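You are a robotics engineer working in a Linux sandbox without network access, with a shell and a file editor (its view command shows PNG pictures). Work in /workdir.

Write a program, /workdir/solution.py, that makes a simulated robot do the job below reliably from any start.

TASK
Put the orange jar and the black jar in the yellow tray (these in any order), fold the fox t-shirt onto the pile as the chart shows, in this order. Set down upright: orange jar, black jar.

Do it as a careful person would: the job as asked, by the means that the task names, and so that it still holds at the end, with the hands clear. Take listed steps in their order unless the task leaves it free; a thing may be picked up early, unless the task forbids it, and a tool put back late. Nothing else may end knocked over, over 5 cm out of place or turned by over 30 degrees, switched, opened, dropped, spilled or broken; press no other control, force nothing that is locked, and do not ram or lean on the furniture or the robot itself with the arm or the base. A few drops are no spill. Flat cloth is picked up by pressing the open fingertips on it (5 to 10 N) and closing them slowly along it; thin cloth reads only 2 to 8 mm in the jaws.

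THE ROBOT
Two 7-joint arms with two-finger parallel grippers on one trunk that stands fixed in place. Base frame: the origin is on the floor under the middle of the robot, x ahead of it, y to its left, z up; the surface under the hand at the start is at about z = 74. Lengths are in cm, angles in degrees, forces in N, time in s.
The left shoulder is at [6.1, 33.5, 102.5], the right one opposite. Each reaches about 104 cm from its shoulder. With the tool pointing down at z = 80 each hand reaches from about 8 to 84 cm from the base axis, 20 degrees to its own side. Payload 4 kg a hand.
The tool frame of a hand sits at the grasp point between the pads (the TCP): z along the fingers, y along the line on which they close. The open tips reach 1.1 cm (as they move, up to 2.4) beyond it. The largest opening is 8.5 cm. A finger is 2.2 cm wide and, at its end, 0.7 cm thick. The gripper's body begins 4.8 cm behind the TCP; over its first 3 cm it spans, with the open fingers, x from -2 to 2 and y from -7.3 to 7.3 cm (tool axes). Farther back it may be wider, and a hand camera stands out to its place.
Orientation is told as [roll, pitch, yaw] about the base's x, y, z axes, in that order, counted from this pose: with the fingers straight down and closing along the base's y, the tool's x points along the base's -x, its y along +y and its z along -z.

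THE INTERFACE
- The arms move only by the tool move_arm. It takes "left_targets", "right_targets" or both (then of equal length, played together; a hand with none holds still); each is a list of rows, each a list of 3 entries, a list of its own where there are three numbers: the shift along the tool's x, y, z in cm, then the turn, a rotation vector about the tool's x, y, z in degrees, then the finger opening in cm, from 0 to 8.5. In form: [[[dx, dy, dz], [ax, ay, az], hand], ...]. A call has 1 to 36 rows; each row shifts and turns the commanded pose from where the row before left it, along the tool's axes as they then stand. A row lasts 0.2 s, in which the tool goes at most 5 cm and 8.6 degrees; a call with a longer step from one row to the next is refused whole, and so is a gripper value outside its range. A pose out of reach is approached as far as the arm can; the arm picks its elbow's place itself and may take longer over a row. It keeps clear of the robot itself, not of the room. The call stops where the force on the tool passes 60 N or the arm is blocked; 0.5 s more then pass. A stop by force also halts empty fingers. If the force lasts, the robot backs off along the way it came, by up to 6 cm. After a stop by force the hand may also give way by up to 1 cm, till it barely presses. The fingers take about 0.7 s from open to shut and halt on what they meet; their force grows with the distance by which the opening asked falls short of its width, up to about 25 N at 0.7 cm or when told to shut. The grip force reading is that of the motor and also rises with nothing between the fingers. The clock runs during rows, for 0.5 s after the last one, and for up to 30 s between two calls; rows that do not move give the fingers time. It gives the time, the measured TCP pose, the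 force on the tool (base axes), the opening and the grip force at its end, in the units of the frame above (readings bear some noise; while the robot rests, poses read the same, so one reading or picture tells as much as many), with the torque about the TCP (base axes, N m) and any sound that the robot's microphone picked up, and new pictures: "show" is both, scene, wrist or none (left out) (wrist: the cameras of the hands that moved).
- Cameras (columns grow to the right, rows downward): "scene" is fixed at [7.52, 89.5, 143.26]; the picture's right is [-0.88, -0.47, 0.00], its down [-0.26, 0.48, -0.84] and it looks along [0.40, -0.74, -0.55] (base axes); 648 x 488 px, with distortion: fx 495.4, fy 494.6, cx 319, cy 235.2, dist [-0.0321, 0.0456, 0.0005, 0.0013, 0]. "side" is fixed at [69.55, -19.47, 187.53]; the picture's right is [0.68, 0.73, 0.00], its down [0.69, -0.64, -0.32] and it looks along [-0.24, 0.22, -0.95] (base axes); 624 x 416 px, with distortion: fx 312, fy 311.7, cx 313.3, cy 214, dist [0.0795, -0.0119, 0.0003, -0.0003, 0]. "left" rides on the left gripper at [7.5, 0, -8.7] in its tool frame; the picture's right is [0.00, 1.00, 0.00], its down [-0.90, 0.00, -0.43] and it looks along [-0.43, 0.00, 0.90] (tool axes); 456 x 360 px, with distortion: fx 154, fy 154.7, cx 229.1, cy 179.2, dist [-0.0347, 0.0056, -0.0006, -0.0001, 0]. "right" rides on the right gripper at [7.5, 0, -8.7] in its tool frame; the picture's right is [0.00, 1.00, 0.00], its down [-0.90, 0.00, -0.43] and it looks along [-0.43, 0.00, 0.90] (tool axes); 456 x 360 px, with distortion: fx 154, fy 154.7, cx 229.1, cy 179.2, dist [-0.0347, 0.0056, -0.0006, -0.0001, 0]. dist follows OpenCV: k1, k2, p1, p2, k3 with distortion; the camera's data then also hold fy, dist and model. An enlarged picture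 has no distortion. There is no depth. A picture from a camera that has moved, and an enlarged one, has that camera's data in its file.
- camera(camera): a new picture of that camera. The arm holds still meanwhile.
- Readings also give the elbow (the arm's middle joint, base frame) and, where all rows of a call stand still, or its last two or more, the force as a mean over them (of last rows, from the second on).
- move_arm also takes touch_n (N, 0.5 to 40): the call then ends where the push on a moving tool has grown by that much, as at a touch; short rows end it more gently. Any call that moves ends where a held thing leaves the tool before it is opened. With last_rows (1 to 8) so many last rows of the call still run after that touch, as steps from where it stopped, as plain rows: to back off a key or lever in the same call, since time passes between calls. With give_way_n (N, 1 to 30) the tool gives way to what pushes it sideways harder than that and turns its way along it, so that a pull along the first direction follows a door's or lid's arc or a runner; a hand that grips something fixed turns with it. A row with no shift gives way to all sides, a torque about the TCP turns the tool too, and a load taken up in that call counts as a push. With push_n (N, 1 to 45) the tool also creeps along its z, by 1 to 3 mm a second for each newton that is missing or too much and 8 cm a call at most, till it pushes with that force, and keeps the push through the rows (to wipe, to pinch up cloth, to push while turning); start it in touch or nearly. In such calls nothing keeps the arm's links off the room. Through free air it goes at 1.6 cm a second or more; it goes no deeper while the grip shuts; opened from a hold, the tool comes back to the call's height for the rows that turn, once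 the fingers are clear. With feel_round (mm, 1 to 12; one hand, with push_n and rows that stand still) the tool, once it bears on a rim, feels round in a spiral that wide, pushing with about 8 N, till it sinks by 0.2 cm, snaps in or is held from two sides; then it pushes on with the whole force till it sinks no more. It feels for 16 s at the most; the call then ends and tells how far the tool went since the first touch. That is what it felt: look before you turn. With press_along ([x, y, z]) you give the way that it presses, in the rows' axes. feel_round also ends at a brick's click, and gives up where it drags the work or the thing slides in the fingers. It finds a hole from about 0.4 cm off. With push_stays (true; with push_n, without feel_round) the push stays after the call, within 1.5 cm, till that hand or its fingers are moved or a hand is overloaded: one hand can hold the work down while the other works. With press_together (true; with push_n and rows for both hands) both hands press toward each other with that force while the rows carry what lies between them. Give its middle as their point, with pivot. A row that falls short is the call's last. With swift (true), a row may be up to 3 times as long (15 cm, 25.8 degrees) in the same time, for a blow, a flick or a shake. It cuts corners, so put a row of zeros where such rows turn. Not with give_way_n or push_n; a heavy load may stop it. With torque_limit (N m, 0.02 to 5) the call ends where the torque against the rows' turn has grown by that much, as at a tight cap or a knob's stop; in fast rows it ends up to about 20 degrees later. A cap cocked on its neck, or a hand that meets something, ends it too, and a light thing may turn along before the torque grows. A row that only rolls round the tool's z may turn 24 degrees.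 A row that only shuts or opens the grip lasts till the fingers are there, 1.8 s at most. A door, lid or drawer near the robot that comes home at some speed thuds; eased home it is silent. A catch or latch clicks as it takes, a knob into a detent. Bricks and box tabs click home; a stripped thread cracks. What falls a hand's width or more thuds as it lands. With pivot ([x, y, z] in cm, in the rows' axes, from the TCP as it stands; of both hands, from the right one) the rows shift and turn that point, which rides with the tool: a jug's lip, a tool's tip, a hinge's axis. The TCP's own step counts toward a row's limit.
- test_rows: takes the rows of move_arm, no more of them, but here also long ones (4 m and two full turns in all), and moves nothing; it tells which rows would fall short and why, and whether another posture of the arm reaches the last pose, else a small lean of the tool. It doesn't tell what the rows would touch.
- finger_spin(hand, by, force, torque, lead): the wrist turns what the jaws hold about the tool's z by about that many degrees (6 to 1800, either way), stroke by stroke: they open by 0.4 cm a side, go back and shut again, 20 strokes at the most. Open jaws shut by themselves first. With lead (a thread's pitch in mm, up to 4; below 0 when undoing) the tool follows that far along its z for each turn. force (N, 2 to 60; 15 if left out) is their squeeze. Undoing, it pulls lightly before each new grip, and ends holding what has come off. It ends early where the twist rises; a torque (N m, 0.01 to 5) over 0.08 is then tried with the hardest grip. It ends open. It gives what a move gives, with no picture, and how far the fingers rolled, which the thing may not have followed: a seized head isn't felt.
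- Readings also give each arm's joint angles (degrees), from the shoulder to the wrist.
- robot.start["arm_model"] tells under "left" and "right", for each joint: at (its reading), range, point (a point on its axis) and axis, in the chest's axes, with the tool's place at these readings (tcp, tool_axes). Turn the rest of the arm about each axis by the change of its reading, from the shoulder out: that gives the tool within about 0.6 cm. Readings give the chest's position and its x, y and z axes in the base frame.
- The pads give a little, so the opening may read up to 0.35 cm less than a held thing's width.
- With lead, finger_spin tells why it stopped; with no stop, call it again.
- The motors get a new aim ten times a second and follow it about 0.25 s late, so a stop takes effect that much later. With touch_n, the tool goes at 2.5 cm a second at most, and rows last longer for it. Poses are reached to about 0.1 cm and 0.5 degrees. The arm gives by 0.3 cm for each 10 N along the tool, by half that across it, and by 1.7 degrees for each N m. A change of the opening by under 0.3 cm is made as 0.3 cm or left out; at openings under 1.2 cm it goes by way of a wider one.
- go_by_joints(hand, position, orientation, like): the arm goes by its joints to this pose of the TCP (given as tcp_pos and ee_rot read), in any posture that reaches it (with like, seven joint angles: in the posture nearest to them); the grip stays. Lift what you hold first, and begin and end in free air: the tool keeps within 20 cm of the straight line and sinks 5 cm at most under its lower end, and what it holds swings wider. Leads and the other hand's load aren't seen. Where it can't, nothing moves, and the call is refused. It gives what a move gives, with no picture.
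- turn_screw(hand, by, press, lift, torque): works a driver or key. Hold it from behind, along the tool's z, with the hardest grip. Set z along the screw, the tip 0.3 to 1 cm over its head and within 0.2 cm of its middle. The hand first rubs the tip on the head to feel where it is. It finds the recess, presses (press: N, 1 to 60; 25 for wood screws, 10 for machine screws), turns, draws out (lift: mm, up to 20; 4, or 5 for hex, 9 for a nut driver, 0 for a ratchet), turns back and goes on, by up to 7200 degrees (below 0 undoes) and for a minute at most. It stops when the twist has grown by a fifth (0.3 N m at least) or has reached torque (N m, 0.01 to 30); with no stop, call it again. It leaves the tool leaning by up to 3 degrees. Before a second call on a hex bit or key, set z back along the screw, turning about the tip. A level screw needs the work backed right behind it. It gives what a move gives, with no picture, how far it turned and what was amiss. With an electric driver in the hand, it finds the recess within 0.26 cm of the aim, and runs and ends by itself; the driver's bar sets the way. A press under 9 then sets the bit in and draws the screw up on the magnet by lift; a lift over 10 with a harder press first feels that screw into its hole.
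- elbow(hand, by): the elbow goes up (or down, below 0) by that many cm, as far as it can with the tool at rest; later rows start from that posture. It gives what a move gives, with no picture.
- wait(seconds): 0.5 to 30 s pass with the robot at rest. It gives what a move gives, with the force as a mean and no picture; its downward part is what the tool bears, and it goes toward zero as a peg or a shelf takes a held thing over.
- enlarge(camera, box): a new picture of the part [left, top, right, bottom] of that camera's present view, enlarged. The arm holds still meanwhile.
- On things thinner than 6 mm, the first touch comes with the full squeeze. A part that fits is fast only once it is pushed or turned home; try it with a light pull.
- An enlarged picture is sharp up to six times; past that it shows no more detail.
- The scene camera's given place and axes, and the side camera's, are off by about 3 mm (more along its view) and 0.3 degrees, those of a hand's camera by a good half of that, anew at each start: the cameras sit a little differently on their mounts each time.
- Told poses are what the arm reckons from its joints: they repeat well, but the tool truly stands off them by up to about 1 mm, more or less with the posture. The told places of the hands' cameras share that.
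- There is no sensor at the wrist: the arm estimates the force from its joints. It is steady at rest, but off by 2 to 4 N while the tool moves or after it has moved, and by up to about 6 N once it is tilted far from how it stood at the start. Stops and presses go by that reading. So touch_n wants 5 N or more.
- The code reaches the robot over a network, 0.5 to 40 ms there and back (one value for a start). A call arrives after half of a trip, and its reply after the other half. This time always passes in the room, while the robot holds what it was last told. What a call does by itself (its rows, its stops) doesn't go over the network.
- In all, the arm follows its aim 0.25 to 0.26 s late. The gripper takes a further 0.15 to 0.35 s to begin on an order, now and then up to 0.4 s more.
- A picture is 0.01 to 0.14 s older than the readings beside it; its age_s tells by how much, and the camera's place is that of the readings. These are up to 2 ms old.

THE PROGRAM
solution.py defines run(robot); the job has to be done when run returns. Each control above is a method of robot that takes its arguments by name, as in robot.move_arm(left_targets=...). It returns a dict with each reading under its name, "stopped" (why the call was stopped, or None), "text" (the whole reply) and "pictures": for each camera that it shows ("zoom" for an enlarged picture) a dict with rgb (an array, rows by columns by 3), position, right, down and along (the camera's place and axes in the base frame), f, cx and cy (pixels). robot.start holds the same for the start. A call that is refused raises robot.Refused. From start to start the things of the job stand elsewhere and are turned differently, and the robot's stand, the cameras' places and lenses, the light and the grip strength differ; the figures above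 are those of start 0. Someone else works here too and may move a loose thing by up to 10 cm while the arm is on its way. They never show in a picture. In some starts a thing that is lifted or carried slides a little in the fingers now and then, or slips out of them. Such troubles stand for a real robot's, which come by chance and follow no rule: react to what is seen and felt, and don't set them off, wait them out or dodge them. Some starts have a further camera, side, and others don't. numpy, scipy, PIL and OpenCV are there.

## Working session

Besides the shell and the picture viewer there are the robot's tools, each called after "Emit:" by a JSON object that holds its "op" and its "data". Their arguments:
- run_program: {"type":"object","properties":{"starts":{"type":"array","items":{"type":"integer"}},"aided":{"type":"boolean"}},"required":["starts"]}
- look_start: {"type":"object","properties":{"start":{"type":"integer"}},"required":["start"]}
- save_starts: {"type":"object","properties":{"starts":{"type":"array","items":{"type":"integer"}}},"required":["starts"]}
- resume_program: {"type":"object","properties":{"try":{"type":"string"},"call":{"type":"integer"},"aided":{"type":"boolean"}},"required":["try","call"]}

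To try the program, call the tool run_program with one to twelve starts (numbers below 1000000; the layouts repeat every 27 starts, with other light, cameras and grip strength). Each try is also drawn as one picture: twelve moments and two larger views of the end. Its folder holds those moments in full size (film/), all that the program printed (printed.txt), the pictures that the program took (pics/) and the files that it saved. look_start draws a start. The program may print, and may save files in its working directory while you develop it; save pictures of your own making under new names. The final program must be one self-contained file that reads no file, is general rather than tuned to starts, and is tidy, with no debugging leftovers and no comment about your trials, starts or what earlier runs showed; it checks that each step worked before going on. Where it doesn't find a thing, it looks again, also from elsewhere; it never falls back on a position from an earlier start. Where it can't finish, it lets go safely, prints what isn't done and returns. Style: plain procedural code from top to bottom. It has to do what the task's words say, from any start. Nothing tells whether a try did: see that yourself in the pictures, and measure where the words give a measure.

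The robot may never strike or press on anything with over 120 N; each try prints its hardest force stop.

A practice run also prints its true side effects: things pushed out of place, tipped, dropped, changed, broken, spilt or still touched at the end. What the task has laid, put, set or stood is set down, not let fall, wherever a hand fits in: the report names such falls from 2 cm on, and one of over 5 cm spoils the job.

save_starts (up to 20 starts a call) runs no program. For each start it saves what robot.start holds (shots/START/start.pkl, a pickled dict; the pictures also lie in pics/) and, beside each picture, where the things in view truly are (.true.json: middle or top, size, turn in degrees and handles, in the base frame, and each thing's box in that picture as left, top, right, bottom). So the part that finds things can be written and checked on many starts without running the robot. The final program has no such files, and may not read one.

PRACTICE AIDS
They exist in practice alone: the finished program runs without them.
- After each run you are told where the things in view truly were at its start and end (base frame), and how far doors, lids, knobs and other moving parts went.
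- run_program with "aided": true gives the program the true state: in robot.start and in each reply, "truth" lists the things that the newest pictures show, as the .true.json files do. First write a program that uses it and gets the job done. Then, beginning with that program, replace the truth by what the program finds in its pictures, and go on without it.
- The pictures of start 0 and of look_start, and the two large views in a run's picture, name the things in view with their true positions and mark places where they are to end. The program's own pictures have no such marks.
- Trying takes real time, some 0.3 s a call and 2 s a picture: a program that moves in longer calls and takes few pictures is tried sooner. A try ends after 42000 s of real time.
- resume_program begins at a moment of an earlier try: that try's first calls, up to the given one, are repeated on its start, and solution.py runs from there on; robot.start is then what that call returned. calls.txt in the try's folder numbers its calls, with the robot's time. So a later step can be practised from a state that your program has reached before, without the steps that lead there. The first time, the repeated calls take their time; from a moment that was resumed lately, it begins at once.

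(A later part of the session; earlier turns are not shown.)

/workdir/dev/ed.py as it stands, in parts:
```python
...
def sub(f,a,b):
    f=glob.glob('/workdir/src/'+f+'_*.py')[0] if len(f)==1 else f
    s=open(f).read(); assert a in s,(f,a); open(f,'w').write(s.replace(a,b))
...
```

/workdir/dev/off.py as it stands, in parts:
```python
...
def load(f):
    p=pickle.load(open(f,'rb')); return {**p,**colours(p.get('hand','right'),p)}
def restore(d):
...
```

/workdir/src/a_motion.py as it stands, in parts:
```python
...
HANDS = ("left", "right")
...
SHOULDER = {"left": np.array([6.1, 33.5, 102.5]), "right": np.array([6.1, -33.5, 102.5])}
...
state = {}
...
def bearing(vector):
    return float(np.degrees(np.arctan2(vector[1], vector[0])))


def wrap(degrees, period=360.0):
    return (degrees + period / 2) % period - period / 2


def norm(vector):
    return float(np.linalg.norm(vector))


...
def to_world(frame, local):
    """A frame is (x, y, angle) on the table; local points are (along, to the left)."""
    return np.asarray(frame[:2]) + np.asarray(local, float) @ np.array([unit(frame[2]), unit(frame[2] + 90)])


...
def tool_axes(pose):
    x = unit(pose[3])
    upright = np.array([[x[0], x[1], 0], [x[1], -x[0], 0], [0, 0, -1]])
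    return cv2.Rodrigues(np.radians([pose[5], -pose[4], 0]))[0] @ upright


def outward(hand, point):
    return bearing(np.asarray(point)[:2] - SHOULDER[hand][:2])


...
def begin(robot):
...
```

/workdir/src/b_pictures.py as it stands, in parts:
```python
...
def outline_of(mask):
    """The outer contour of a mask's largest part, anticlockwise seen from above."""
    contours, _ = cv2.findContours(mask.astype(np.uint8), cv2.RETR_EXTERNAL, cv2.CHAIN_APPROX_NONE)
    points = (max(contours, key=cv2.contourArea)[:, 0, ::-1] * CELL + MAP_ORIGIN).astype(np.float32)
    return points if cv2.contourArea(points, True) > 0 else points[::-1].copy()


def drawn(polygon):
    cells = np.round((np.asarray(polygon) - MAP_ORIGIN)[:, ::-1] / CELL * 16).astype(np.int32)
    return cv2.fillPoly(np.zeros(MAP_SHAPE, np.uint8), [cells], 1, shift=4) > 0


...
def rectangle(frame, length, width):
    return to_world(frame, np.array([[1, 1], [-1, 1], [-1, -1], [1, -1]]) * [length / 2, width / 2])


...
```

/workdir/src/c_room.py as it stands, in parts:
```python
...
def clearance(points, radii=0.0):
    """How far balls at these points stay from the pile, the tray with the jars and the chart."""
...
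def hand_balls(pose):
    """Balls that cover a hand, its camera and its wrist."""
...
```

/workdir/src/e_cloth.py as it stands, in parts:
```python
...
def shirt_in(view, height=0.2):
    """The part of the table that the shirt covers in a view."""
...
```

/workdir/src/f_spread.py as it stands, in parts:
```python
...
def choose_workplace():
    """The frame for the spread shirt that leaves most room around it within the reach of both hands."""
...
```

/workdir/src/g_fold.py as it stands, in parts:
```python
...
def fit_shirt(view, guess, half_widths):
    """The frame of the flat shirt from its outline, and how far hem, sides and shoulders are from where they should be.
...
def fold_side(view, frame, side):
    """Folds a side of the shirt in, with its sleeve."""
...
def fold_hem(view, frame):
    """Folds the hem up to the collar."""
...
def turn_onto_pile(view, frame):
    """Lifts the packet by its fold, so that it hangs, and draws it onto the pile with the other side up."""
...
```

```bash
cd /workdir && cat src/e_cloth.py src/f_spread.py src/g_fold.py dev/dbg.py dev/e7.py dev/t5.py dev/off.py dev/last.py dev/lg.sh dev/mon.py dev/ed.py
```

```text
# ---------------------------------------------------------------- handling cloth

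def level_pose(hand, point, heading, opening, lean=0.0):
    """A pose with both fingertips on the table at the point, leaning along its heading more if the reach needs it."""
    sign = np.sign(unit(heading) @ unit(outward(hand, point)) + 1e-6)
    for extra in range(0, 49, 4):
        pose = tips_at(np.array([*point, 0, heading, *((lean + sign * extra) * unit(heading)), opening]), 0)
        if strain(hand, pose) <= 0:
            break
    return pose


def grip_choices(hand, point, closing, opening, leeway=30.0, turn=0.0, camera_side=None, target=None):
    """Costs and poses of pinches at a point that close about along a bearing and leave room to turn after, best first."""
    choices = []
    for heading in closing + 90 + np.arange(0, 360, 15):
        for lean in (0, -14, 14):
            pose = level_pose(hand, point, outward(hand, point) + wrap(heading - outward(hand, point)), opening, lean)
            roll = pose[3] + turn - outward(hand, point if target is None else target)
            cost = awkwardness(hand, pose) + (norm(pose[4:6]) / 18) ** 2 + (wrap(heading - 90 - closing, 180) / leeway) ** 2
            cost += max(0, abs(roll) - 135) ** 2 / 300 + abs(roll) / 300
            if camera_side is not None:
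                cost += 1.5 * (1 - unit(heading) @ unit(camera_side))
            choices.append((cost, pose))
    return sorted(choices, key=lambda choice: choice[0])


def grip_pair(wishes, orders=(HANDS, HANDS[::-1])):
    """The hands and poses for two pinches at once, with the arms clear of each other there and at the targets."""
    pairs = []
    for hands in orders:
        sides = [[(cost, pose, arm_balls(hand, pose),
                   arm_balls(hand, held_pose(hand, at(wish.get("target", wish["point"]), 3), pose[3], pose[4:6])))
                  for cost, pose in grip_choices(hand, **wish)[:28]] for hand, wish in zip(hands, wishes)]
        for one in sides[0]:
            for other in sides[1]:
                gap = min(gap_between(one[2], other[2]), gap_between(one[3], other[3]))
                pairs.append((one[0] + other[0] + max(0, 5 - gap) ** 2 / 2, dict(zip(hands, (one[1], other[1]))), gap))
    best = min(pairs, key=lambda pair: pair[0])
    log("  pair", best[0], best[2], *[x for item in best[1].items() for x in item])  #DBG
    return best[1]


def held_pose(hand, point, heading, lean=(0, 0)):
    """A pose for a hand that holds cloth: the wrist keeps its winding and stays short of its stops."""
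    pose = make_pose(hand, point, heading, 0, lean)
    centre = outward(hand, wrist_of(pose))
    pose[3] = np.clip(heading, centre - 165, centre + 165)
    return pose


def hover(grips, height=8.0):
    ways = {}
    for hand, grip in grips.items():
        high = max(min(pose_of(hand)[2] - TABLE, 20), height)
        ways[hand] = [changed(held_pose(hand, at(grip, level), grip[3], grip[4:6]), opening=grip[6]) for level in (high, height)]
    return travel(ways)


def holds_cloth(hands):
    return all(width_of(hand) > 0.09 for hand in hands)


def pinch(grips, level=0.0):
    """Presses the open fingertips on the cloth and closes them along it."""
    press = 0.15
    if not move({hand: [tips_at(grip, level + 1.5), tips_at(grip, level - press)] for hand, grip in grips.items()},
                pace=[4, 0.9]):
        return False
    move({hand: tips_at(changed(grip, opening=0), level - press) for hand, grip in grips.items()})
    return holds_cloth(grips)


def release(hands, opening=4.0, rise=8.0):
    move({hand: [changed(pose_of(hand), opening=opening), changed(pose_of(hand), (0, 0, rise), opening)] for hand in hands}, pace=3)


def shirt_in(view, height=0.2):
    """The part of the table that the shirt covers in a view."""
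    tray = hidden_by(view, rectangle(state["tray"], TRAY_LENGTH, TRAY_WIDTH), JAR_HEIGHT + 1)
    cloth = mask_of(view, "teal", height) | (mask_of(view, "warm", height) & on_table() & ~grown(tray, 1.5))
    parts = blobs(grown(grown(cloth & ~pile_cover(view) & ~chart_cover(view), 0.2), -0.2), 40)
    if not parts:
        return np.zeros(MAP_SHAPE, bool)
    return grown(grown(drawn(outline_of(parts[0])), -0.4), 0.4)


def look_at_shirt(distance=58.0):
    """A view of the whole shirt, with its mask and outline."""
    centre = state["shirt"]
    for attempt in range(5):
        hand = "left" if centre[1] > 12 else "right"
        view = look_down(hand, centre, distance, 0.6 * distance if attempt == 0 else None)
        mask = shirt_in(view)
        if area_of(mask) > 100:
            outline = outline_of(mask).astype(float)
            centre = state["shirt"] = (outline.min(0) + outline.max(0)) / 2
            if attempt >= 2 or mask_of(view, "seen")[grown(mask, 0.8)].all():
                return {**view, "mask": mask, "outline": outline}
        else:
            centre = np.array([state["edge"] + 32, np.interp(attempt, [0, 3], [state["pile"][1], state["tray"][1]])])
        distance = min(distance + 6, 64)
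    raise Unfinished("the shirt was lost from sight")


def corner_toward(outline, direction, inset):
    """The point just inside the outline's outermost corner along a bearing, and the bearing into the cloth."""
    tip = np.argmax(outline @ unit(direction))
    sides = [outline[(tip + step) % len(outline)] - outline[tip] for step in (18, -18)]
    inward = bearing(sides[0] / norm(sides[0]) - sides[1] / norm(sides[1])) + 90
    return outline[tip] + inset * unit(inward), inward


def long_axis(outline):
    """The bearing of an outline's longest chord, from its right end to its left."""
    hull = hull_of(outline)
    chords = (hull[:, None] - hull).reshape(-1, 2)
    return 110 + wrap(bearing(max(chords, key=norm)) - 110, 180)


# ---------------------------------------------------------------- spreading the shirt
# The shirt's frame lies in its middle and points from the collar to the hem.

SHIRT_LENGTH = 44.0
HALF_OUTLINE = np.array([[22, 15.6], [-3.8, 16.4], [-3, 20], [-12, 22], [-17.8, 15], [-22, 5.6]])
SHIRT_OUTLINE = np.vstack([HALF_OUTLINE, HALF_OUTLINE[::-1] * [1, -1]])


def choose_workplace():
    """The frame for the spread shirt that leaves most room around it within the reach of both hands."""
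    rim = np.linspace(SHIRT_OUTLINE, np.roll(SHIRT_OUTLINE, -1, 0), 4, endpoint=False).reshape(-1, 2)

    def cost(frame):
        points = to_world(frame, np.vstack([rim, rim / 2]))
        room = clearance(np.column_stack([points, np.full(len(points), TABLE + 2)]))
        hems = to_world(frame, SHIRT_OUTLINE[[0, -1]])
        reach = max(norm(hem - SHOULDER[hand][:2]) for hem in hems for hand in HANDS)
        return (np.sum(np.maximum(0, 9 - room) ** 3) / 30 + 4 * max(0, state["edge"] + 3 - points[:, 0].min()) ** 2
                + max(0, reach - 82) ** 3 / 25 + (frame[2] / 10) ** 2 + abs(frame[1]) / 20)

    between = (state["tray"][1] + state["pile"][1]) / 2
    guesses = [[state["edge"] + 25, between, angle] for angle in (-20, 0, 20)]
    return min((optimize.minimize(cost, guess, method="BFGS", tol=0.05) for guess in guesses), key=lambda best: best.fun).x


def drag_into_reach(view):
    """Pulls the shirt's left end out of the heap with the right hand, to where the left hand can take it."""
    point, inward = corner_toward(view["outline"], long_axis(view["outline"]) - 12, 1.5)
    way = unit(outward("left", point) + 180)
    target = point + way * max(20, norm(point - SHOULDER["left"][:2]) - 83)
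    grip = grip_choices("right", point, inward + 90, 4.0, 60, camera_side=inward + 180)[0][1]
    if hover({"right": grip}) and pinch({"right": grip}):
        move({"right": [held_pose("right", at(place, height), grip[3])
                        for place, height in ((point + 3 * way, 7), (target - 3 * way, 7), (target, 2.9))]}, pace=4)
    release(["right"])
    state["shirt"] = state["shirt"] + (target - point) / 2


def hang_and_lay(wishes, length, end, direction, span):
    """Lifts the shirt by two corners, pulls it taut and draws it onto the table, to end that far along the workplace."""
    work = state["work"]
    points = np.array([wish["point"] for wish in wishes])
    turn = wrap(work[2] + 90 - bearing(points[0] - points[1]))
    grips = grip_pair([{**wish, "turn": turn} for wish in wishes], [HANDS])
    if not (hover(grips) and pinch(grips)):
        release(HANDS)
        return False

    def both(stations):
        return {hand: [held_pose(hand, at(middle + side * apart / 2 * unit(work[2] + 90 - (1 - share) * turn), height),
                                 grips[hand][3] + share * turn) for middle, height, apart, share in stations]
                for hand, side in zip(HANDS, (1, -1))}

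    middle, apart = points.mean(0), norm(points[0] - points[1])
    start = to_world(work, [end - direction * (length + 3), 0])
    high = length + 9
    move(both([(middle, 9, apart, 0), (middle + 0.3 * (to_world(work, [0, 0]) - middle), high, apart, 0.6), (start, high, span[0], 1)]))
    move(both([(start, high, span[1], 1)]), pace=0.5, touch_n=6)
    apart = norm(measured_pose("left")[:3] - measured_pose("right")[:3]) - 1.5
    log("APART", apart)  #DBG
    watch("hang", at(start, high - 18), cams=("scene",))  #DBG
    move(both([(to_world(work, [end - direction * back, 0]), height, apart, 1)
               for back, height in ((length + 2, length + 4), (length / 2, length / 2 + 1), (4, 5), (0, 2.9))]), pace=V.get("pace", 4) if direction > 0 else 4)
    release(HANDS)
    state["shirt"] = work[:2]
    return True


# ---------------------------------------------------------------- folding the shirt

FOLD_LINE = 9.2


def fit_shirt(view, guess, half_widths):
    """The frame of the flat shirt from its outline, and how far hem, sides and shoulders are from where they should be.

    A side's half width is None while that side is not folded in.
    """
    parts = []
    for side, half in zip((1, -1), half_widths):
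        corner, chest, shoulder = (15.6, 16.3, 12.5) if half is None else (half, half, half - 1)
        parts += [np.linspace(*np.array(ends) * [1, side], 8) for ends in (
            ([22, 1], [22, corner - 1]), ([21, corner], [-1, chest]), ([-21.8, 6], [-22 + 0.45 * (shoulder - 5.6), shoulder]))]
    parts = np.array(parts + [[[-20.7 - 1.2 * (across / 5.4) ** 2, across] for across in np.linspace(-5, 5, 8)]])
    distances = distances_to(view["mask"])

    def misses(values):
        skew = np.where(parts[..., :1] > 0, values[3], values[4])
        return sample(distances, to_world(values, parts + skew * parts[..., ::-1] * [1, 0]))

    fit = optimize.least_squares(lambda values: np.append(misses(values), 3 * values[3:]), [*guess, 0, 0],
                                 loss="soft_l1", f_scale=0.5, diff_step=None, x_scale=[1, 1, 3, 0.05, 0.05],
                                 jac=lambda values: optimize.approx_fprime(
                                     values, lambda v: np.append(misses(v), 3 * v[3:]), [0.1, 0.1, 0.3, 0.005, 0.005]))
    return fit.x[:3], misses(fit.x)


def reach_along(view, frame, start, direction):
    """The last point of cloth on a line from a point in a frame, along a bearing in that frame."""
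    line = np.asarray(start) + np.arange(0, 30, 0.1)[:, None] * unit(direction)
    return line[np.argmax(sample(view["mask"].astype(np.float32), to_world(frame, line)) < 0.5)]


def fold_over(wishes, heights, level):
    """Pinches two points of the shirt and lays them down at their targets, over an arch of the heights given."""
    grips = grip_pair(wishes)
    done = hover(grips) and pinch(grips, level)
    if done:
        ways = {}
        for (hand, grip), wish, height in zip(grips.items(), wishes, heights):
            way = wish["target"] - wish["point"]
            ways[hand] = [tips_at(held_pose(hand, at(wish["point"] + share * way, 3), grip[3], grip[4:6]), 0.8 + rise * height)
                          for share, rise in ((0.15, 0.45), (0.5, 1), (0.85, 0.5), (1, 0))]
        done = move(ways, pace=2.5) and holds_cloth(grips)
        watch("fold", at(state["work"], 0), 28, cams=("scene",))  #DBG
    release(grips, 3.0)
    return done


def fold_side(view, frame, side):
    """Folds a side of the shirt in, with its sleeve."""
    hem, _ = corner_toward(view["outline"], frame[2] + side * 45, 2.6)
    sleeve, _ = corner_toward(view["outline"], frame[2] + side * 120, 2.0)
    wishes, heights = [], []
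    for point in (hem, sleeve):
        along, across = to_local(frame, point)
        flap = side * across - FOLD_LINE
        target = to_world(frame, [along + (0.4 if along < 0 else -0.4), side * (FOLD_LINE - flap + V["short"])])
        wishes.append({"point": point, "closing": frame[2] + V["cl"], "opening": 3.0, "leeway": 40, "target": target})
        heights.append(0.7 * flap - 0.8)
    return fold_over(wishes, heights, 0.0)


def fold_hem(view, frame):
    """Folds the hem up to the collar."""
    wishes = []
    for side in (1, -1):
        across = reach_along(view, frame, [18, 0], side * 90)[1] - side * 2.0
        along = reach_along(view, frame, [10, across], 0)[0] - V["inset"]
        wishes.append({"point": to_world(frame, [along, across]), "closing": frame[2] + V["hcl"], "opening": 3.0, "leeway": 30,
                       "target": to_world(frame, [1.8 - along + V["short"], side * (FOLD_LINE - 2.4)])})
    return fold_over(wishes, [15, 15], 0.1)


def turn_onto_pile(view, frame):
    """Lifts the packet by its fold, so that it hangs, and draws it onto the pile with the other side up."""
    edge = reach_along(view, frame, [-10, 0], 0)[0]
    across = np.mean([reach_along(view, frame, [edge - 3, 0], way)[1] for way in (90, -90)])
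    pile = state["pile"]
    turn = wrap(pile[2] - frame[2])
    inset, opening, closing = V["turn"]
    target = to_world(pile, [-PILE_LENGTH / 2 + inset + 1.5, 0])
    grip = grip_choices("right", to_world(frame, [edge - inset, across]), frame[2] + closing, opening, 5, turn, target=target)[0][1]
    travel({"left": aside("left", grip)})
    done = hover({"right": grip}) and pinch({"right": grip}, 0.1)
    if done:
        move({"right": [held_pose("right", at(to_world(frame, [edge - back, across]), height), grip[3])
                        for back, height in ((5, 11), (12, 21), (19, 31))]}, pace=3)
        watch("turn", at(pose_of("right"), 18), 24, cams=("scene",))  #DBG
        done = move({"right": [held_pose("right", at(target + back * unit(pile[2]), PILE_HEIGHT + height), grip[3] + turn)
                               for back, height in ((24, 27), (22, 22), (12, 14), (4, 7), (0, 3.6))]}, pace=[4, 2, 2, 2, 2])
        watch("laid", at(pile, 5), 20, cams=("scene",))  #DBG
    release(["right"], opening)
    return done


import time, pickle, os, re, sys
T0=time.time()
LOG=open('log.txt','a')
def START():
    return int(re.search(r'start(\d+)',os.getcwd()).group(1))
def log(*a):
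    a=[np.round(x,2).tolist() if isinstance(x,(np.ndarray,np.floating,float)) else x for x in a]
    print(f"[{time.time()-T0:.0f}s t={state['reading']['t']}]",*a,file=LOG,flush=True)
def log_truth(r):
    for t in r.get('truth') or []:
        state.setdefault('truth',{})[t['name']]=t
        if t['name']=='fox t-shirt':
            s=str([t[k] for k in('own_corners','neck','lies_open','top_z') if k in t])
            if s!=state.get('lastt'): log('    TRUE',s)
            state['lastt']=s
def log_move(ways,track):
    r=state['reading']
    log('  mv',' | '.join(f"{h[0]} {np.round(track[h][-1],1).tolist()} err{np.round((measured_pose(h)-track[h][-1])[:6],1).tolist()} F{r[h+'_ft_force']} w{r[h+'_width']} j{[round(j) for j in r[h+'_joint angles']]}" for h in ways).replace(', ',','),'n',len(track[list(ways)[0]])-1,(r['stopped'] or '')[:90])
    log_truth(r)
def save_pic(p,name):
    state['npic']=state.get('npic',0)+1
    name=f"p{state['npic']:02d}_{name}"
    if isinstance(p,dict):
        cv2.imwrite(name+'.jpg',p['rgb'][:,:,::-1]); pickle.dump(p,open(name+'.pkl','wb'))
    else: cv2.imwrite(name+'.png',p[:,:,::-1] if p.ndim==3 else p)
    log('  pic',name)
def snap(c,name,box=None):
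    r=state['robot'].camera(camera=c) if box is None else state['robot'].enlarge(camera=c,box=[int(b) for b in box])
    p=r['pictures'][c if box is None else 'zoom']; log_truth(r); save_pic(p,name+'_'+c); return p
def watch(name,point,size=40,cams=('scene','side')):
    for c in cams:
        if c not in state.setdefault('fixedcam',{}): state['fixedcam'][c]=state['robot'].camera(camera=c)['pictures'][c]
        p=state['fixedcam'][c]; d=np.array(point)-p['position']; z=d@p['along']; H,W=p['rgb'].shape[:2]
        u=p['cx']+p['f']*(d@p['right'])/z; v=p['cy']+p['f']*(d@p['down'])/z; b=min(size*p['f']/z,H/2); a=b*W/H
        u=np.clip(u,a,W-a); v=np.clip(v,b,H-b)
        snap(c,name,[u-a,v-b,u+a,v+b])
V={}
def run(robot):
    begin(robot); log_truth(robot.start); k=START()//27
    V.update(pace=[4,9][k%2],short=1.5,cl=[0,90][k//2%2],hcl=[90,0][k//4%2],inset=[1.2,2.0][k//4%2],turn=[(2.0,5,0),(1.3,4,90),(3.0,5,0)][k%3]); log(V)
    try:
        survey_front(); look_at_pile(); survey_back(); put_jars_in_tray()
        state['work']=choose_workplace(); log('WORK',state['work']); w=state['work'][2]
        drag_into_reach(look_at_shirt(46))
        v=look_at_shirt(); ax=long_axis(v['outline'])
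        cs=[corner_toward(v['outline'],a,1.5) for a in (ax,ax+183)]
        if not hang_and_lay([dict(point=p,closing=i+90,opening=3.5,leeway=60,camera_side=i+180) for p,i in cs],30,-11,-1,(40,50)): return
        v=look_at_shirt()
        cs=[corner_toward(v['outline'],w+a,2.6) for a in (38,-30)]
        if not hang_and_lay([dict(point=p,closing=w+90,opening=3) for p,i in cs],41,20,1,(24,33)): return
        v=look_at_shirt(); f,m=fit_shirt(v,state['work'],(None,None)); log('FIT',f,np.abs(m).max(1))
        if not fold_side(v,f,1): return
        v=look_at_shirt(); f,m=fit_shirt(v,f,(9.4,None)); log('FIT',f,m.mean(1))
        if not fold_side(v,f,-1): return
        v=look_at_shirt(); f,m=fit_shirt(v,f,(9.4,9.4)); log('FIT',f,m.mean(1))
        if not fold_hem(v,f): return
        v=look_at_shirt()
        turn_onto_pile(v,f)
        look_down('right',state['pile'],44,20,90)
    except Exception as e:
        import traceback; log(traceback.format_exc()); print('EXC',e)
exec(open('/workdir/dev/off.py').read())
V=dict(short=1.5,cl=0,hcl=90,inset=1.2)
def fold_over(w,h,l):
    t=time.time(); grip_pair(w)
for d in sorted(glob.glob('runs/009*')):
    restore(d); state['verbose']=1; w=choose_workplace()
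    old=eval(re.search(r'WORK (.*)',open(d+'/log.txt').read())[1])
    v=load(sorted(glob.glob(d+'/p*look_at*.pkl'))[-1]); v['mask']=shirt_in(v); v['outline']=outline_of(v['mask']).astype(float)
    t=time.time(); f,m=fit_shirt(v,old,(None,None)); log(d,w,old,f,np.abs(m).max(1),time.time()-t)
    if d[-3:] in ('386','409','461'): fold_side(v,f,1); fold_side(v,f,-1); v['mask']=drawn(rectangle(f,44,18.8)); t=time.time(); fold_hem(v,f); print(time.time()-t)
import glob,os,sys,pickle,re,time
os.chdir('/workdir')
for f in sorted(glob.glob('src/[a-z]_*.py')): exec(open(f).read())
def log(*a):
    if state.get('verbose'): print(*[np.round(x,2).tolist() if isinstance(x,(np.ndarray,np.floating,float)) else x for x in a])
def save_pic(*a): pass
def load(f):
    p=pickle.load(open(f,'rb')); return {**p,**colours(p.get('hand','right'),p)}
def restore(d):
    state.clear()
    t=open(d+'/log.txt').read()
    m=re.search(r'SURVEY edge (\S+) tray (.*) pile (.*) chart (.*) shirt (.*)',t)
    if not m: return False
    state['edge']=float(m[1])
    for k,v in zip(('tray','pile','chart','shirt'),m.groups()[1:]): state[k]=np.array(eval(v))
    for f in sorted(glob.glob(d+'/p0[12]_*.pkl')): load(f)
    return True
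def crop(im,c,r,size=400):
    a=((np.array(c[:2])-MAP_ORIGIN)/CELL); k=size/(2*r/CELL)
    M=np.array([[-k,0,size/2+k*a[1]],[0,-k,size/2+k*a[0]]])
    return cv2.warpAffine(np.ascontiguousarray(im),M,(size,size)),(lambda p:np.round(size/2-(np.asarray(p)[...,::-1]-np.array(c[:2])[::-1])*size/(2*r)).astype(np.int32))
def sheet(ims,cols,f='tmp/a.jpg'):
    ims=list(ims)
    while len(ims)%cols: ims.append(ims[0]*0)
    cv2.imwrite(f,np.vstack([np.hstack(ims[i:i+cols]) for i in range(0,len(ims),cols)])[:,:,::-1],[1,90])
exec(open('/workdir/dev/off.py').read())
# usage: last.py run pattern index radius size cols
run,pat,idx,rad,size,cols=sys.argv[1],sys.argv[2],eval(sys.argv[3]),float(sys.argv[4]),int(sys.argv[5]),int(sys.argv[6])
ims=[]
for d in sorted(glob.glob('runs/'+run+'*')):
    if not restore(d): continue
    fs=sorted(glob.glob(d+'/p*'+pat+'*.pkl'))
    for i in np.atleast_1d(idx):
        if i>=len(fs) or -i>len(fs): ims.append(np.zeros((size,size,3),np.uint8)); continue
        v=load(fs[i]); m=shirt_in(v); P=MAP_XY[m]; c=(P.min(0)+P.max(0))/2 if len(P) else state['pile'][:2]
        im=crop(to_map(v,0),c,rad,size)[0]; im=np.clip(im*(190/np.percentile(im,90)),0,255).astype(np.uint8)
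        cv2.putText(im,d.split('start')[1]+' '+os.path.basename(fs[i])[:3],(3,14),0,0.5,(255,0,0),1); ims.append(im)
sheet(ims,cols)
#!/bin/bash
# usage: lg.sh rundir from_t to_t
awk -v a=$2 -v b=$3 '{match($0,/t=[0-9.]+/); t=substr($0,RSTART+2,RLENGTH-2)+0; if(t>=a&&t<=b)print}' /workdir/runs/$1/log.txt | grep -v "TRUE" | sed -E 's/^\[[0-9]+s /[/; s/ err\[(-?0\.[0-2],?){6}\]//g; s/ j\[[^]]*\]//g; s/\.0([],])/\1/g; s/-0([],])/0\1/g' | cut -c1-${4:-260}
import sys,cv2,numpy as np,os
# usage: mon.py cols width files...
cols=int(sys.argv[1]); W=int(sys.argv[2]); fs=sys.argv[3:]
ims=[]
for f in fs:
    im=cv2.imread(f); im=cv2.resize(im,(W,int(im.shape[0]*W/im.shape[1])),interpolation=cv2.INTER_AREA if W<im.shape[1] else cv2.INTER_CUBIC)
    cv2.putText(im,f.replace('runs/','').replace('_start','s').replace('.png','').replace('.jpg','')[-30:],(3,14),0,0.45,(0,0,255),1); ims.append(im)
H=max(i.shape[0] for i in ims); ims=[np.pad(i,((0,H-i.shape[0]),(0,0),(0,0))) for i in ims]
while len(ims)%cols: ims.append(ims[0]*0)
cv2.imwrite('/workdir/tmp/a.jpg',np.vstack([np.hstack(ims[i:i+cols]) for i in range(0,len(ims),cols)]),[1,92])
import re,glob
def sub(f,a,b):
    f=glob.glob('/workdir/src/'+f+'_*.py')[0] if len(f)==1 else f
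    s=open(f).read(); assert a in s,(f,a); open(f,'w').write(s.replace(a,b))
def subfn(f,name,new):
    f=glob.glob('/workdir/src/'+f+'_*.py')[0] if len(f)==1 else f
    s=open(f).read(); m=re.search(r'^def '+name+r'\(.*?(?=^def |^# ----|\Z)',s,re.S|re.M); assert m,name
    open(f,'w').write(s[:m.start()]+(new.strip('\n')+'\n\n\n' if new.strip() else '')+s[m.end():])
```

```bash
cd /workdir && python3 - <<'E'
exec(open('dev/ed.py').read())
sub('f',"max(0, reach - 82) ** 3 / 25 + (frame[2] / 10) ** 2","max(0, reach - 84) ** 2 / 10 + (frame[2] / 6) ** 2")
E
python3 dev/t5.py 2>&1 | cut -c1-250; nproc
```

```text
runs/009_start324 [46.35, -6.32, -0.0] [46.07, -4.43, -0.0] [47.66, -3.45, -2.12] [3.740000009536743, 2.9100000858306885, 1.2999999523162842, 1.6799999475479126, 0.5199999809265137, 1.3200000524520874, 0.6499999761581421] 0.02
runs/009_start357 [52.81, 14.31, -3.02] [52.62, 16.12, -4.58] [48.17, 17.38, 62.66] [3.680000066757202, 5.090000152587891, 6.590000152587891, 5.840000152587891, 6.320000171661377, 9.6899995803833, 3.0399999618530273] 0.04
runs/009_start386 [52.01, 21.54, -0.0] [51.9, 23.78, -3.04] [52.88, 24.85, -4.36] [0.7400000095367432, 1.0399999618530273, 0.9200000166893005, 0.6899999976158142, 0.5299999713897705, 0.6700000166893005, 0.33000001311302185] 0.02
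  pair 3.22 4.31 left [72.85, 36.14, 76.32, 85.64, 0.0, 0.0, 3.0] right [40.03, 42.09, 76.57, 100.64, -5.17, 27.52, 3.0]
  pair 1.51 10.82 right [71.52, 9.98, 76.55, 70.64, 5.97, 16.98, 3.0] left [38.11, 9.07, 76.32, -94.36, -0.0, -0.0, 3.0]
  pair 5.29 4.11 left [74.3, 30.94, 76.32, 40.64, 0.0, 0.0, 3.0] right [73.35, 15.77, 76.57, 10.64, 25.55, 4.8, 3.0]
0.42159152030944824
runs/009_start409 [46.0, -24.12, -0.0] [45.9, -25.56, -0.0] [46.86, -25.71, -2.21] [1.1100000143051147, 0.699999988079071, 1.1699999570846558, 0.7099999785423279, 0.8999999761581421, 0.8700000047683716, 0.20999999344348907] 0.01
  pair 1.1 11.13 left [66.66, -13.13, 76.52, -77.21, 3.1, -13.65, 3.0] right [32.38, -10.45, 76.32, 87.79, 0.0, 0.0, 3.0]
  pair 2.71 4.67 right [65.78, -39.57, 76.32, -62.21, 0.0, -0.0, 3.0] left [33.65, -41.3, 76.56, -107.21, -6.51, -21.02, 3.0]
  pair 8.33 2.38 left [68.14, -18.93, 76.56, -32.21, 18.62, -11.72, 3.0] right [67.35, -34.11, 76.52, -17.21, 13.37, -4.14, 3.0]
0.4344758987426758
runs/009_start444 [52.2, 8.99, -1.01] [52.12, 10.39, -6.26] [53.53, 9.82, -8.85] [1.7200000286102295, 0.9700000286102295, 1.2699999809265137, 1.850000023841858, 0.3799999952316284, 1.3600000143051147, 0.5400000214576721] 0.02
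runs/009_start461 [47.28, 3.58, -1.13] [47.14, 4.44, -4.74] [49.3, 4.64, -5.11] [3.440000057220459, 2.380000114440918, 1.5499999523162842, 2.5, 0.6499999761581421, 0.9100000262260437, 0.8700000047683716] 0.02
  pair 0.95 5.75 left [67.17, 16.78, 76.32, -95.11, -0.0, -0.0, 3.0] right [36.2, 21.8, 76.52, 84.89, 1.25, 13.94, 3.0]
  pair 0.36 5.16 right [66.09, -10.88, 76.32, 84.89, 0.0, 0.0, 3.0] left [35.24, -11.29, 76.32, -95.11, -0.0, -0.0, 3.0]
  pair 3.68 3.35 left [70.78, 10.25, 76.42, 24.89, -5.44, -2.53, 3.0] right [69.56, -4.6, 76.52, 9.89, 13.79, 2.4, 3.0]
0.39340877532958984
runs/009_start510 [41.1, -5.86, -7.56] [41.46, -6.25, -9.62] [42.0, -3.05, -11.9] [5.369999885559082, 5.739999771118164, 5.5, 2.1600000858306885, 4.639999866485596, 3.9200000762939453, 1.3300000429153442] 0.02
runs/009_start530 [52.75, 2.26, -1.28] [52.32, 3.93, -0.54] [53.08, 3.74, 0.27] [1.590000033378601, 2.240000009536743, 1.090000033378601, 1.2300000190734863, 0.9599999785423279, 1.0099999904632568, 0.44999998807907104] 0.02
runs/009_start547 [46.53, 15.43, -8.3] [46.74, 17.15, -13.25] [48.41, 16.53, -14.93] [2.609999895095825, 1.6100000143051147, 1.2699999809265137, 2.3499999046325684, 0.6000000238418579, 0.949999988079071, 1.25] 0.02
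runs/009_start576 [47.37, -15.44, 1.53] [47.05, -16.19, -0.73] [49.19, -16.9, -0.27] [3.200000047683716, 2.380000114440918, 1.5099999904632568, 2.299999952316284, 0.9200000166893005, 1.0199999809265137, 0.7200000286102295] 0.02
runs/009_start613 [51.9, -9.13, 0.0] [51.59, -8.2, -0.0] [52.36, -8.54, -0.68] [0.36000001430511475, 0.30000001192092896, 0.8700000047683716, 0.3700000047683716, 0.23999999463558197, 0.6700000166893005, 0.5400000214576721] 0.01
runs/009_start641 [47.43, -11.28, -0.11] [47.39, -11.37, -2.69] [48.91, -11.24, -4.2] [1.5, 1.75, 1.100000023841858, 1.2699999809265137, 1.0199999809265137, 0.8700000047683716, 0.4000000059604645] 0.01
2
```

View /workdir/start0/pics/000_scene.png

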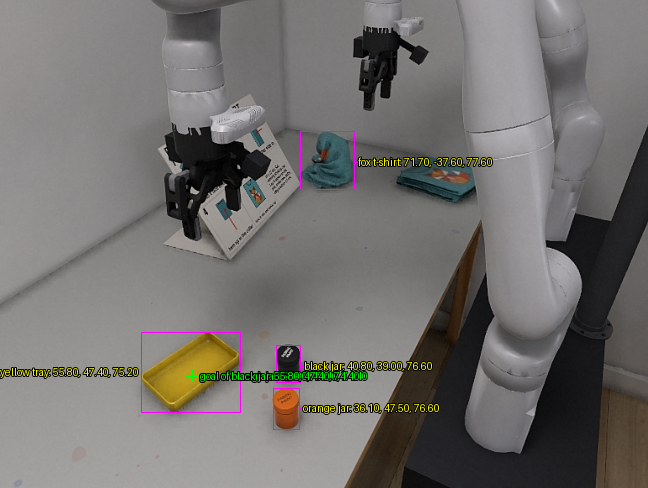

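```bash
cd /workdir && cat > dev/fake.py <<'E'
# a kinematic stand-in robot for offline dry runs
class Fake:
    class Refused(Exception): pass
    def __init__(s):
        s.p={'left':np.array([49.,43,106]),'right':np.array([45.,-7,110])}
        s.R={h:tool_axes(np.array([0,0,0,0,0,0,0.])) for h in HANDS}; s.w={h:8.5 for h in HANDS}; s.t=0; s.start=s.read(); s.low=[]
    def read(s):
        r={'t':round(s.t,1),'stopped':None}
        for h in HANDS:
            r[h+'_tcp_pos']=s.p[h].tolist(); r[h+'_ee_rot']=Rotation.from_matrix(s.R[h]*[-1,1,-1]).as_euler('xyz',degrees=True).tolist()
            wr=s.p[h]-31*s.R[h][:,2]; roll=wrap(bearing(s.R[h][:,0])-outward(h,wr))
            r[h+'_joint angles']=[0,25,0,75,0,85,roll*(1 if h=='right' else -1)]
            r[h+'_width']=max(s.w[h],0.3); r[h+'_grip_force']=0; r[h+'_ft_force']=[0,0,0]
            r[h+'_elbow']=((SHOULDER[h]+wr)/2+[0,0,30]).tolist()
        return r
    def move_arm(s,left_targets=None,right_targets=None,**o):
        for h,rows in (('left',left_targets),('right',right_targets)):
            for d,a,w in rows or []:
                assert norm(d)<=(15 if o.get('swift') else 5) and norm(a)<=(25.8 if o.get('swift') else 8.6) and 0<=w<=8.5,(d,a,w)
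                s.p[h]=s.p[h]+s.R[h]@d; s.R[h]=s.R[h]@Rotation.from_rotvec(a,degrees=True).as_matrix(); s.w[h]=w
        s.t+=0.5+0.2*len(left_targets or right_targets)
        return s.read()
    def elbow(s,**k): return s.read()
    def wait(s,**k): return s.read()
def log_move(ways,track):
    if state.get('verbose',0)>1: print('  mv',state['reading']['t'],*[f"{h[0]} {np.round(track[h][-1],1).tolist()} clr{min(clearance(*hand_balls(p)).min() for p in track[h]):.1f}" for h in ways])
def watch(*a,**k): pass
def fake():
    keep=dict(state); begin(Fake()); state.update({k:v for k,v in keep.items() if k not in('robot','reading','aim','opening')})
E
cat > dev/t6.py <<'E'
exec(open('/workdir/dev/off.py').read()); exec(open('dev/fake.py').read())
V=dict(short=1.5,cl=0,hcl=90,inset=1.2,turn=(2.0,5,0))
for d in ['runs/009_start613','runs/009_start409']:
    restore(d); state['verbose']=2; state['work']=choose_workplace(); fake()
    v=load(sorted(glob.glob(d+'/p*look_at*.pkl'))[-1]); v['mask']=shirt_in(v); v['outline']=outline_of(v['mask']).astype(float)
    f,m=fit_shirt(v,state['work'],(None,None))
    print(fold_side(v,f,1), fold_side(v,f,-1)); v['mask']=drawn(rectangle(f,44,18.8)); print(fold_hem(v,f))
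    v['mask']=drawn(rectangle([*to_world(f,[-11,0]),f[2]],22,18.8)); print(turn_onto_pile(v,f))
E
python3 dev/t6.py 2>&1 | cut -c1-200 | head -70
```

```text
  pair 1.04 5.24 right [71.91, 4.61, 76.52, 74.32, 3.78, 13.48, 3.0] left [39.17, 9.18, 76.32, -90.68, -0.0, -0.0, 3.0]
  mv 2.5 r [71.9, 4.6, 82.0, 74.3, 5.5, 14.5, 3.0] clr5.2 l [39.2, 9.2, 82.0, -90.7, 0.0, -0.0, 3.0] clr17.6
  mv 3.8 r [71.9, 4.6, 76.4, 74.3, 3.8, 13.5, 3.0] clr2.9 l [39.2, 9.2, 76.2, -90.7, -0.0, -0.0, 3.0] clr16.9
  mv 4.5 r [71.9, 4.6, 76.4, 74.3, 3.8, 13.5, 0.0] clr2.9 l [39.2, 9.2, 76.2, -90.7, -0.0, -0.0, 0.0] clr16.9
  mv 7.0 r [71.4, -2.3, 77.4, 74.3, 3.8, 13.5, 0.0] clr3.2 l [39.4, -6.1, 77.2, -90.7, 0.0, -0.0, 0.0] clr16.9
  mv 8.3 r [71.4, -2.3, 85.4, 74.3, 3.8, 13.5, 3.0] clr5.6 l [39.4, -6.1, 85.2, -90.7, 0.0, -0.0, 3.0] clr23.8
  pair 1.58 6.66 right [71.87, -22.46, 76.52, 89.32, 0.17, 14.0, 3.0] left [39.14, -25.16, 76.52, -90.68, -0.17, -14.0, 3.0]
  mv 9.8 r [71.9, -22.5, 82.0, 89.3, 0.2, 14.0, 3.0] clr8.8 l [39.1, -25.2, 82.0, -90.7, -0.2, -14.0, 3.0] clr12.3
  mv 10.9 r [71.9, -22.5, 76.4, 89.3, 0.2, 14.0, 3.0] clr9.8 l [39.1, -25.2, 76.4, -90.7, -0.2, -14.0, 3.0] clr10.1
  mv 11.6 r [71.9, -22.5, 76.4, 89.3, 0.2, 14.0, 0.0] clr9.8 l [39.1, -25.2, 76.4, -90.7, -0.2, -14.0, 0.0] clr10.1
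  mv 14.1 r [71.6, -15.0, 77.4, 89.3, 0.2, 14.0, 0.0] clr8.4 l [39.7, -11.5, 77.4, -90.7, -0.2, -14.0, 0.0] clr10.1
  mv 15.4 r [71.6, -15.0, 85.4, 89.3, 0.2, 14.0, 3.0] clr8.4 l [39.7, -11.5, 85.4, -90.7, -0.2, -14.0, 3.0] clr21.9
True True
  pair 3.91 3.89 left [73.35, -1.29, 76.48, -15.68, 9.63, -2.7, 3.0] right [73.17, -16.39, 76.42, -45.68, -4.19, 4.29, 3.0]
  mv 18.9 l [73.3, -1.3, 82.0, -15.7, 9.6, -2.7, 3.0] clr5.9 r [73.2, -16.4, 82.0, -45.7, -2.3, 4.8, 3.0] clr9.2
  mv 20.0 l [73.3, -1.3, 76.4, -15.7, 9.6, -2.7, 3.0] clr3.7 r [73.2, -16.4, 76.4, -45.7, -4.2, 4.3, 3.0] clr6.7
  mv 20.7 l [73.3, -1.3, 76.5, -15.7, 9.6, -2.7, 0.0] clr3.7 r [73.2, -16.4, 76.4, -45.7, -4.2, 4.3, 0.0] clr6.7
  mv 25.6 l [34.8, -1.5, 77.3, -15.7, 9.6, -2.7, 0.0] clr3.7 r [34.7, -15.1, 77.3, -45.7, -4.2, 4.3, 0.0] clr6.7
  mv 26.9 l [34.8, -1.5, 85.3, -15.7, 9.6, -2.7, 3.0] clr25.8 r [34.7, -15.1, 85.3, -45.7, -4.2, 4.3, 3.0] clr16.4
True
  mv 28.4 l [50.0, 25.4, 102.0, -15.7, 0.0, 0.0, 3.0] clr17.4
  mv 30.1 r [50.4, -8.6, 82.0, -90.7, 0.0, 0.0, 5.0] clr20.9
  mv 31.4 r [50.4, -8.6, 76.0, -90.7, -0.0, -0.0, 5.0] clr20.9
  mv 32.1 r [50.4, -8.6, 76.3, -90.7, -0.0, -0.0, 0.0] clr20.9
  mv 35.4 r [33.4, -8.4, 105.0, -90.7, 0.0, 0.0, 0.0] clr21.0
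  mv 42.3 r [34.9, -49.3, 81.8, -89.3, 0.0, 0.0, 0.0] clr1.0
  mv 43.6 r [34.9, -49.3, 89.8, -89.3, 0.0, 0.0, 5.0] clr1.0
True
  pair 1.1 11.13 left [66.66, -13.13, 76.52, -77.17, 3.11, -13.65, 3.0] right [32.38, -10.45, 76.32, 87.83, 0.0, 0.0, 3.0]
  mv 2.5 l [66.7, -13.1, 82.0, -77.2, 3.1, -13.7, 3.0] clr4.1 r [32.4, -10.4, 82.0, 87.8, 0.0, 0.0, 3.0] clr16.6
  mv 3.8 l [66.7, -13.1, 76.4, -77.2, 3.1, -13.7, 3.0] clr1.8 r [32.4, -10.4, 76.2, 87.8, 0.0, 0.0, 3.0] clr14.7
  mv 4.5 l [66.7, -13.1, 76.4, -77.2, 3.1, -13.7, 0.0] clr1.8 r [32.4, -10.4, 76.2, 87.8, 0.0, 0.0, 0.0] clr14.7
  mv 6.4 l [66.0, -19.8, 77.4, -77.2, 7.6, -17.6, 0.0] clr1.9 r [32.4, -20.0, 77.2, 87.8, 0.0, 0.0, 0.0] clr14.7
  mv 7.7 l [66.0, -19.8, 85.4, -77.2, 7.6, -17.6, 3.0] clr3.1 r [32.4, -20.0, 85.2, 87.8, 0.0, 0.0, 3.0] clr20.0
  pair 2.71 4.67 right [65.78, -39.57, 76.32, -62.17, 0.0, -0.0, 3.0] left [33.65, -41.3, 76.56, -107.17, -6.49, -21.02, 3.0]
  mv 11.0 r [65.8, -39.6, 82.0, -62.2, 0.0, -0.0, 3.0] clr4.1 l [33.7, -41.3, 82.0, -107.2, -6.5, -21.0, 3.0] clr6.3
  mv 12.3 r [65.8, -39.6, 76.2, -62.2, 0.0, -0.0, 3.0] clr1.7 l [33.7, -41.3, 76.4, -107.2, -6.5, -21.0, 3.0] clr14.2
  mv 13.0 r [65.8, -39.6, 76.2, -62.2, 0.0, -0.0, 0.0] clr1.7 l [33.7, -41.3, 76.5, -107.2, -6.5, -21.0, 0.0] clr14.2
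  mv 15.1 r [65.6, -33.2, 77.2, -62.2, 0.0, 0.0, 0.0] clr1.8 l [34.5, -29.1, 77.4, -107.2, -6.5, -21.0, 0.0] clr14.2
  mv 16.4 r [65.6, -33.2, 85.2, -62.2, 0.0, 0.0, 3.0] clr2.5 l [34.5, -29.1, 85.4, -107.2, -6.5, -21.0, 3.0] clr25.3
True True
  pair 8.34 2.38 left [68.13, -19.01, 76.56, -32.17, 18.62, -11.71, 3.0] right [67.36, -34.09, 76.52, -17.17, 13.38, -4.13, 3.0]
  mv 18.7 l [68.1, -19.0, 82.0, -32.2, 18.6, -11.7, 3.0] clr3.6 r [67.4, -34.1, 82.0, -17.2, 13.4, -4.1, 3.0] clr3.9
  mv 19.8 l [68.1, -19.0, 76.5, -32.2, 18.6, -11.7, 3.0] clr1.4 r [67.4, -34.1, 76.5, -17.2, 13.4, -4.1, 3.0] clr1.7
  mv 20.5 l [68.1, -19.0, 76.6, -32.2, 18.6, -11.7, 0.0] clr1.4 r [67.4, -34.1, 76.5, -17.2, 13.4, -4.1, 0.0] clr1.7
  mv 25.4 l [29.4, -18.2, 77.4, -32.2, 18.6, -11.7, 0.0] clr2.1 r [29.1, -31.8, 77.4, -17.2, 13.4, -4.1, 0.0] clr1.7
  mv 26.7 l [29.4, -18.2, 85.4, -32.2, 18.6, -11.7, 3.0] clr21.9 r [29.1, -31.8, 85.4, -17.2, 13.4, -4.1, 3.0] clr20.0
True
  mv 28.4 l [50.0, 18.0, 102.0, -32.2, 0.0, 0.0, 3.0] clr14.8
  mv 30.5 r [45.1, -25.5, 82.0, -92.2, 0.0, 0.0, 5.0] clr23.0
  mv 31.8 r [45.1, -25.5, 76.0, -92.2, -0.0, -0.0, 5.0] clr20.6
  mv 32.5 r [45.1, -25.5, 76.3, -92.2, -0.0, -0.0, 0.0] clr20.6
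  mv 35.8 r [28.1, -24.9, 105.0, -92.2, 0.0, 0.0, 0.0] clr20.7
  mv 42.9 r [31.9, -68.6, 81.8, -92.8, 0.0, 0.0, 0.0] clr1.0
  mv 44.2 r [31.9, -68.6, 89.8, -92.8, 0.0, 0.0, 5.0] clr1.0
True
```

```bash
cd /workdir && cat src/[a-z]_*.py dev/dbg.py dev/e7.py > solution.py && python3 -m py_compile solution.py
```

```text
(no output)
```

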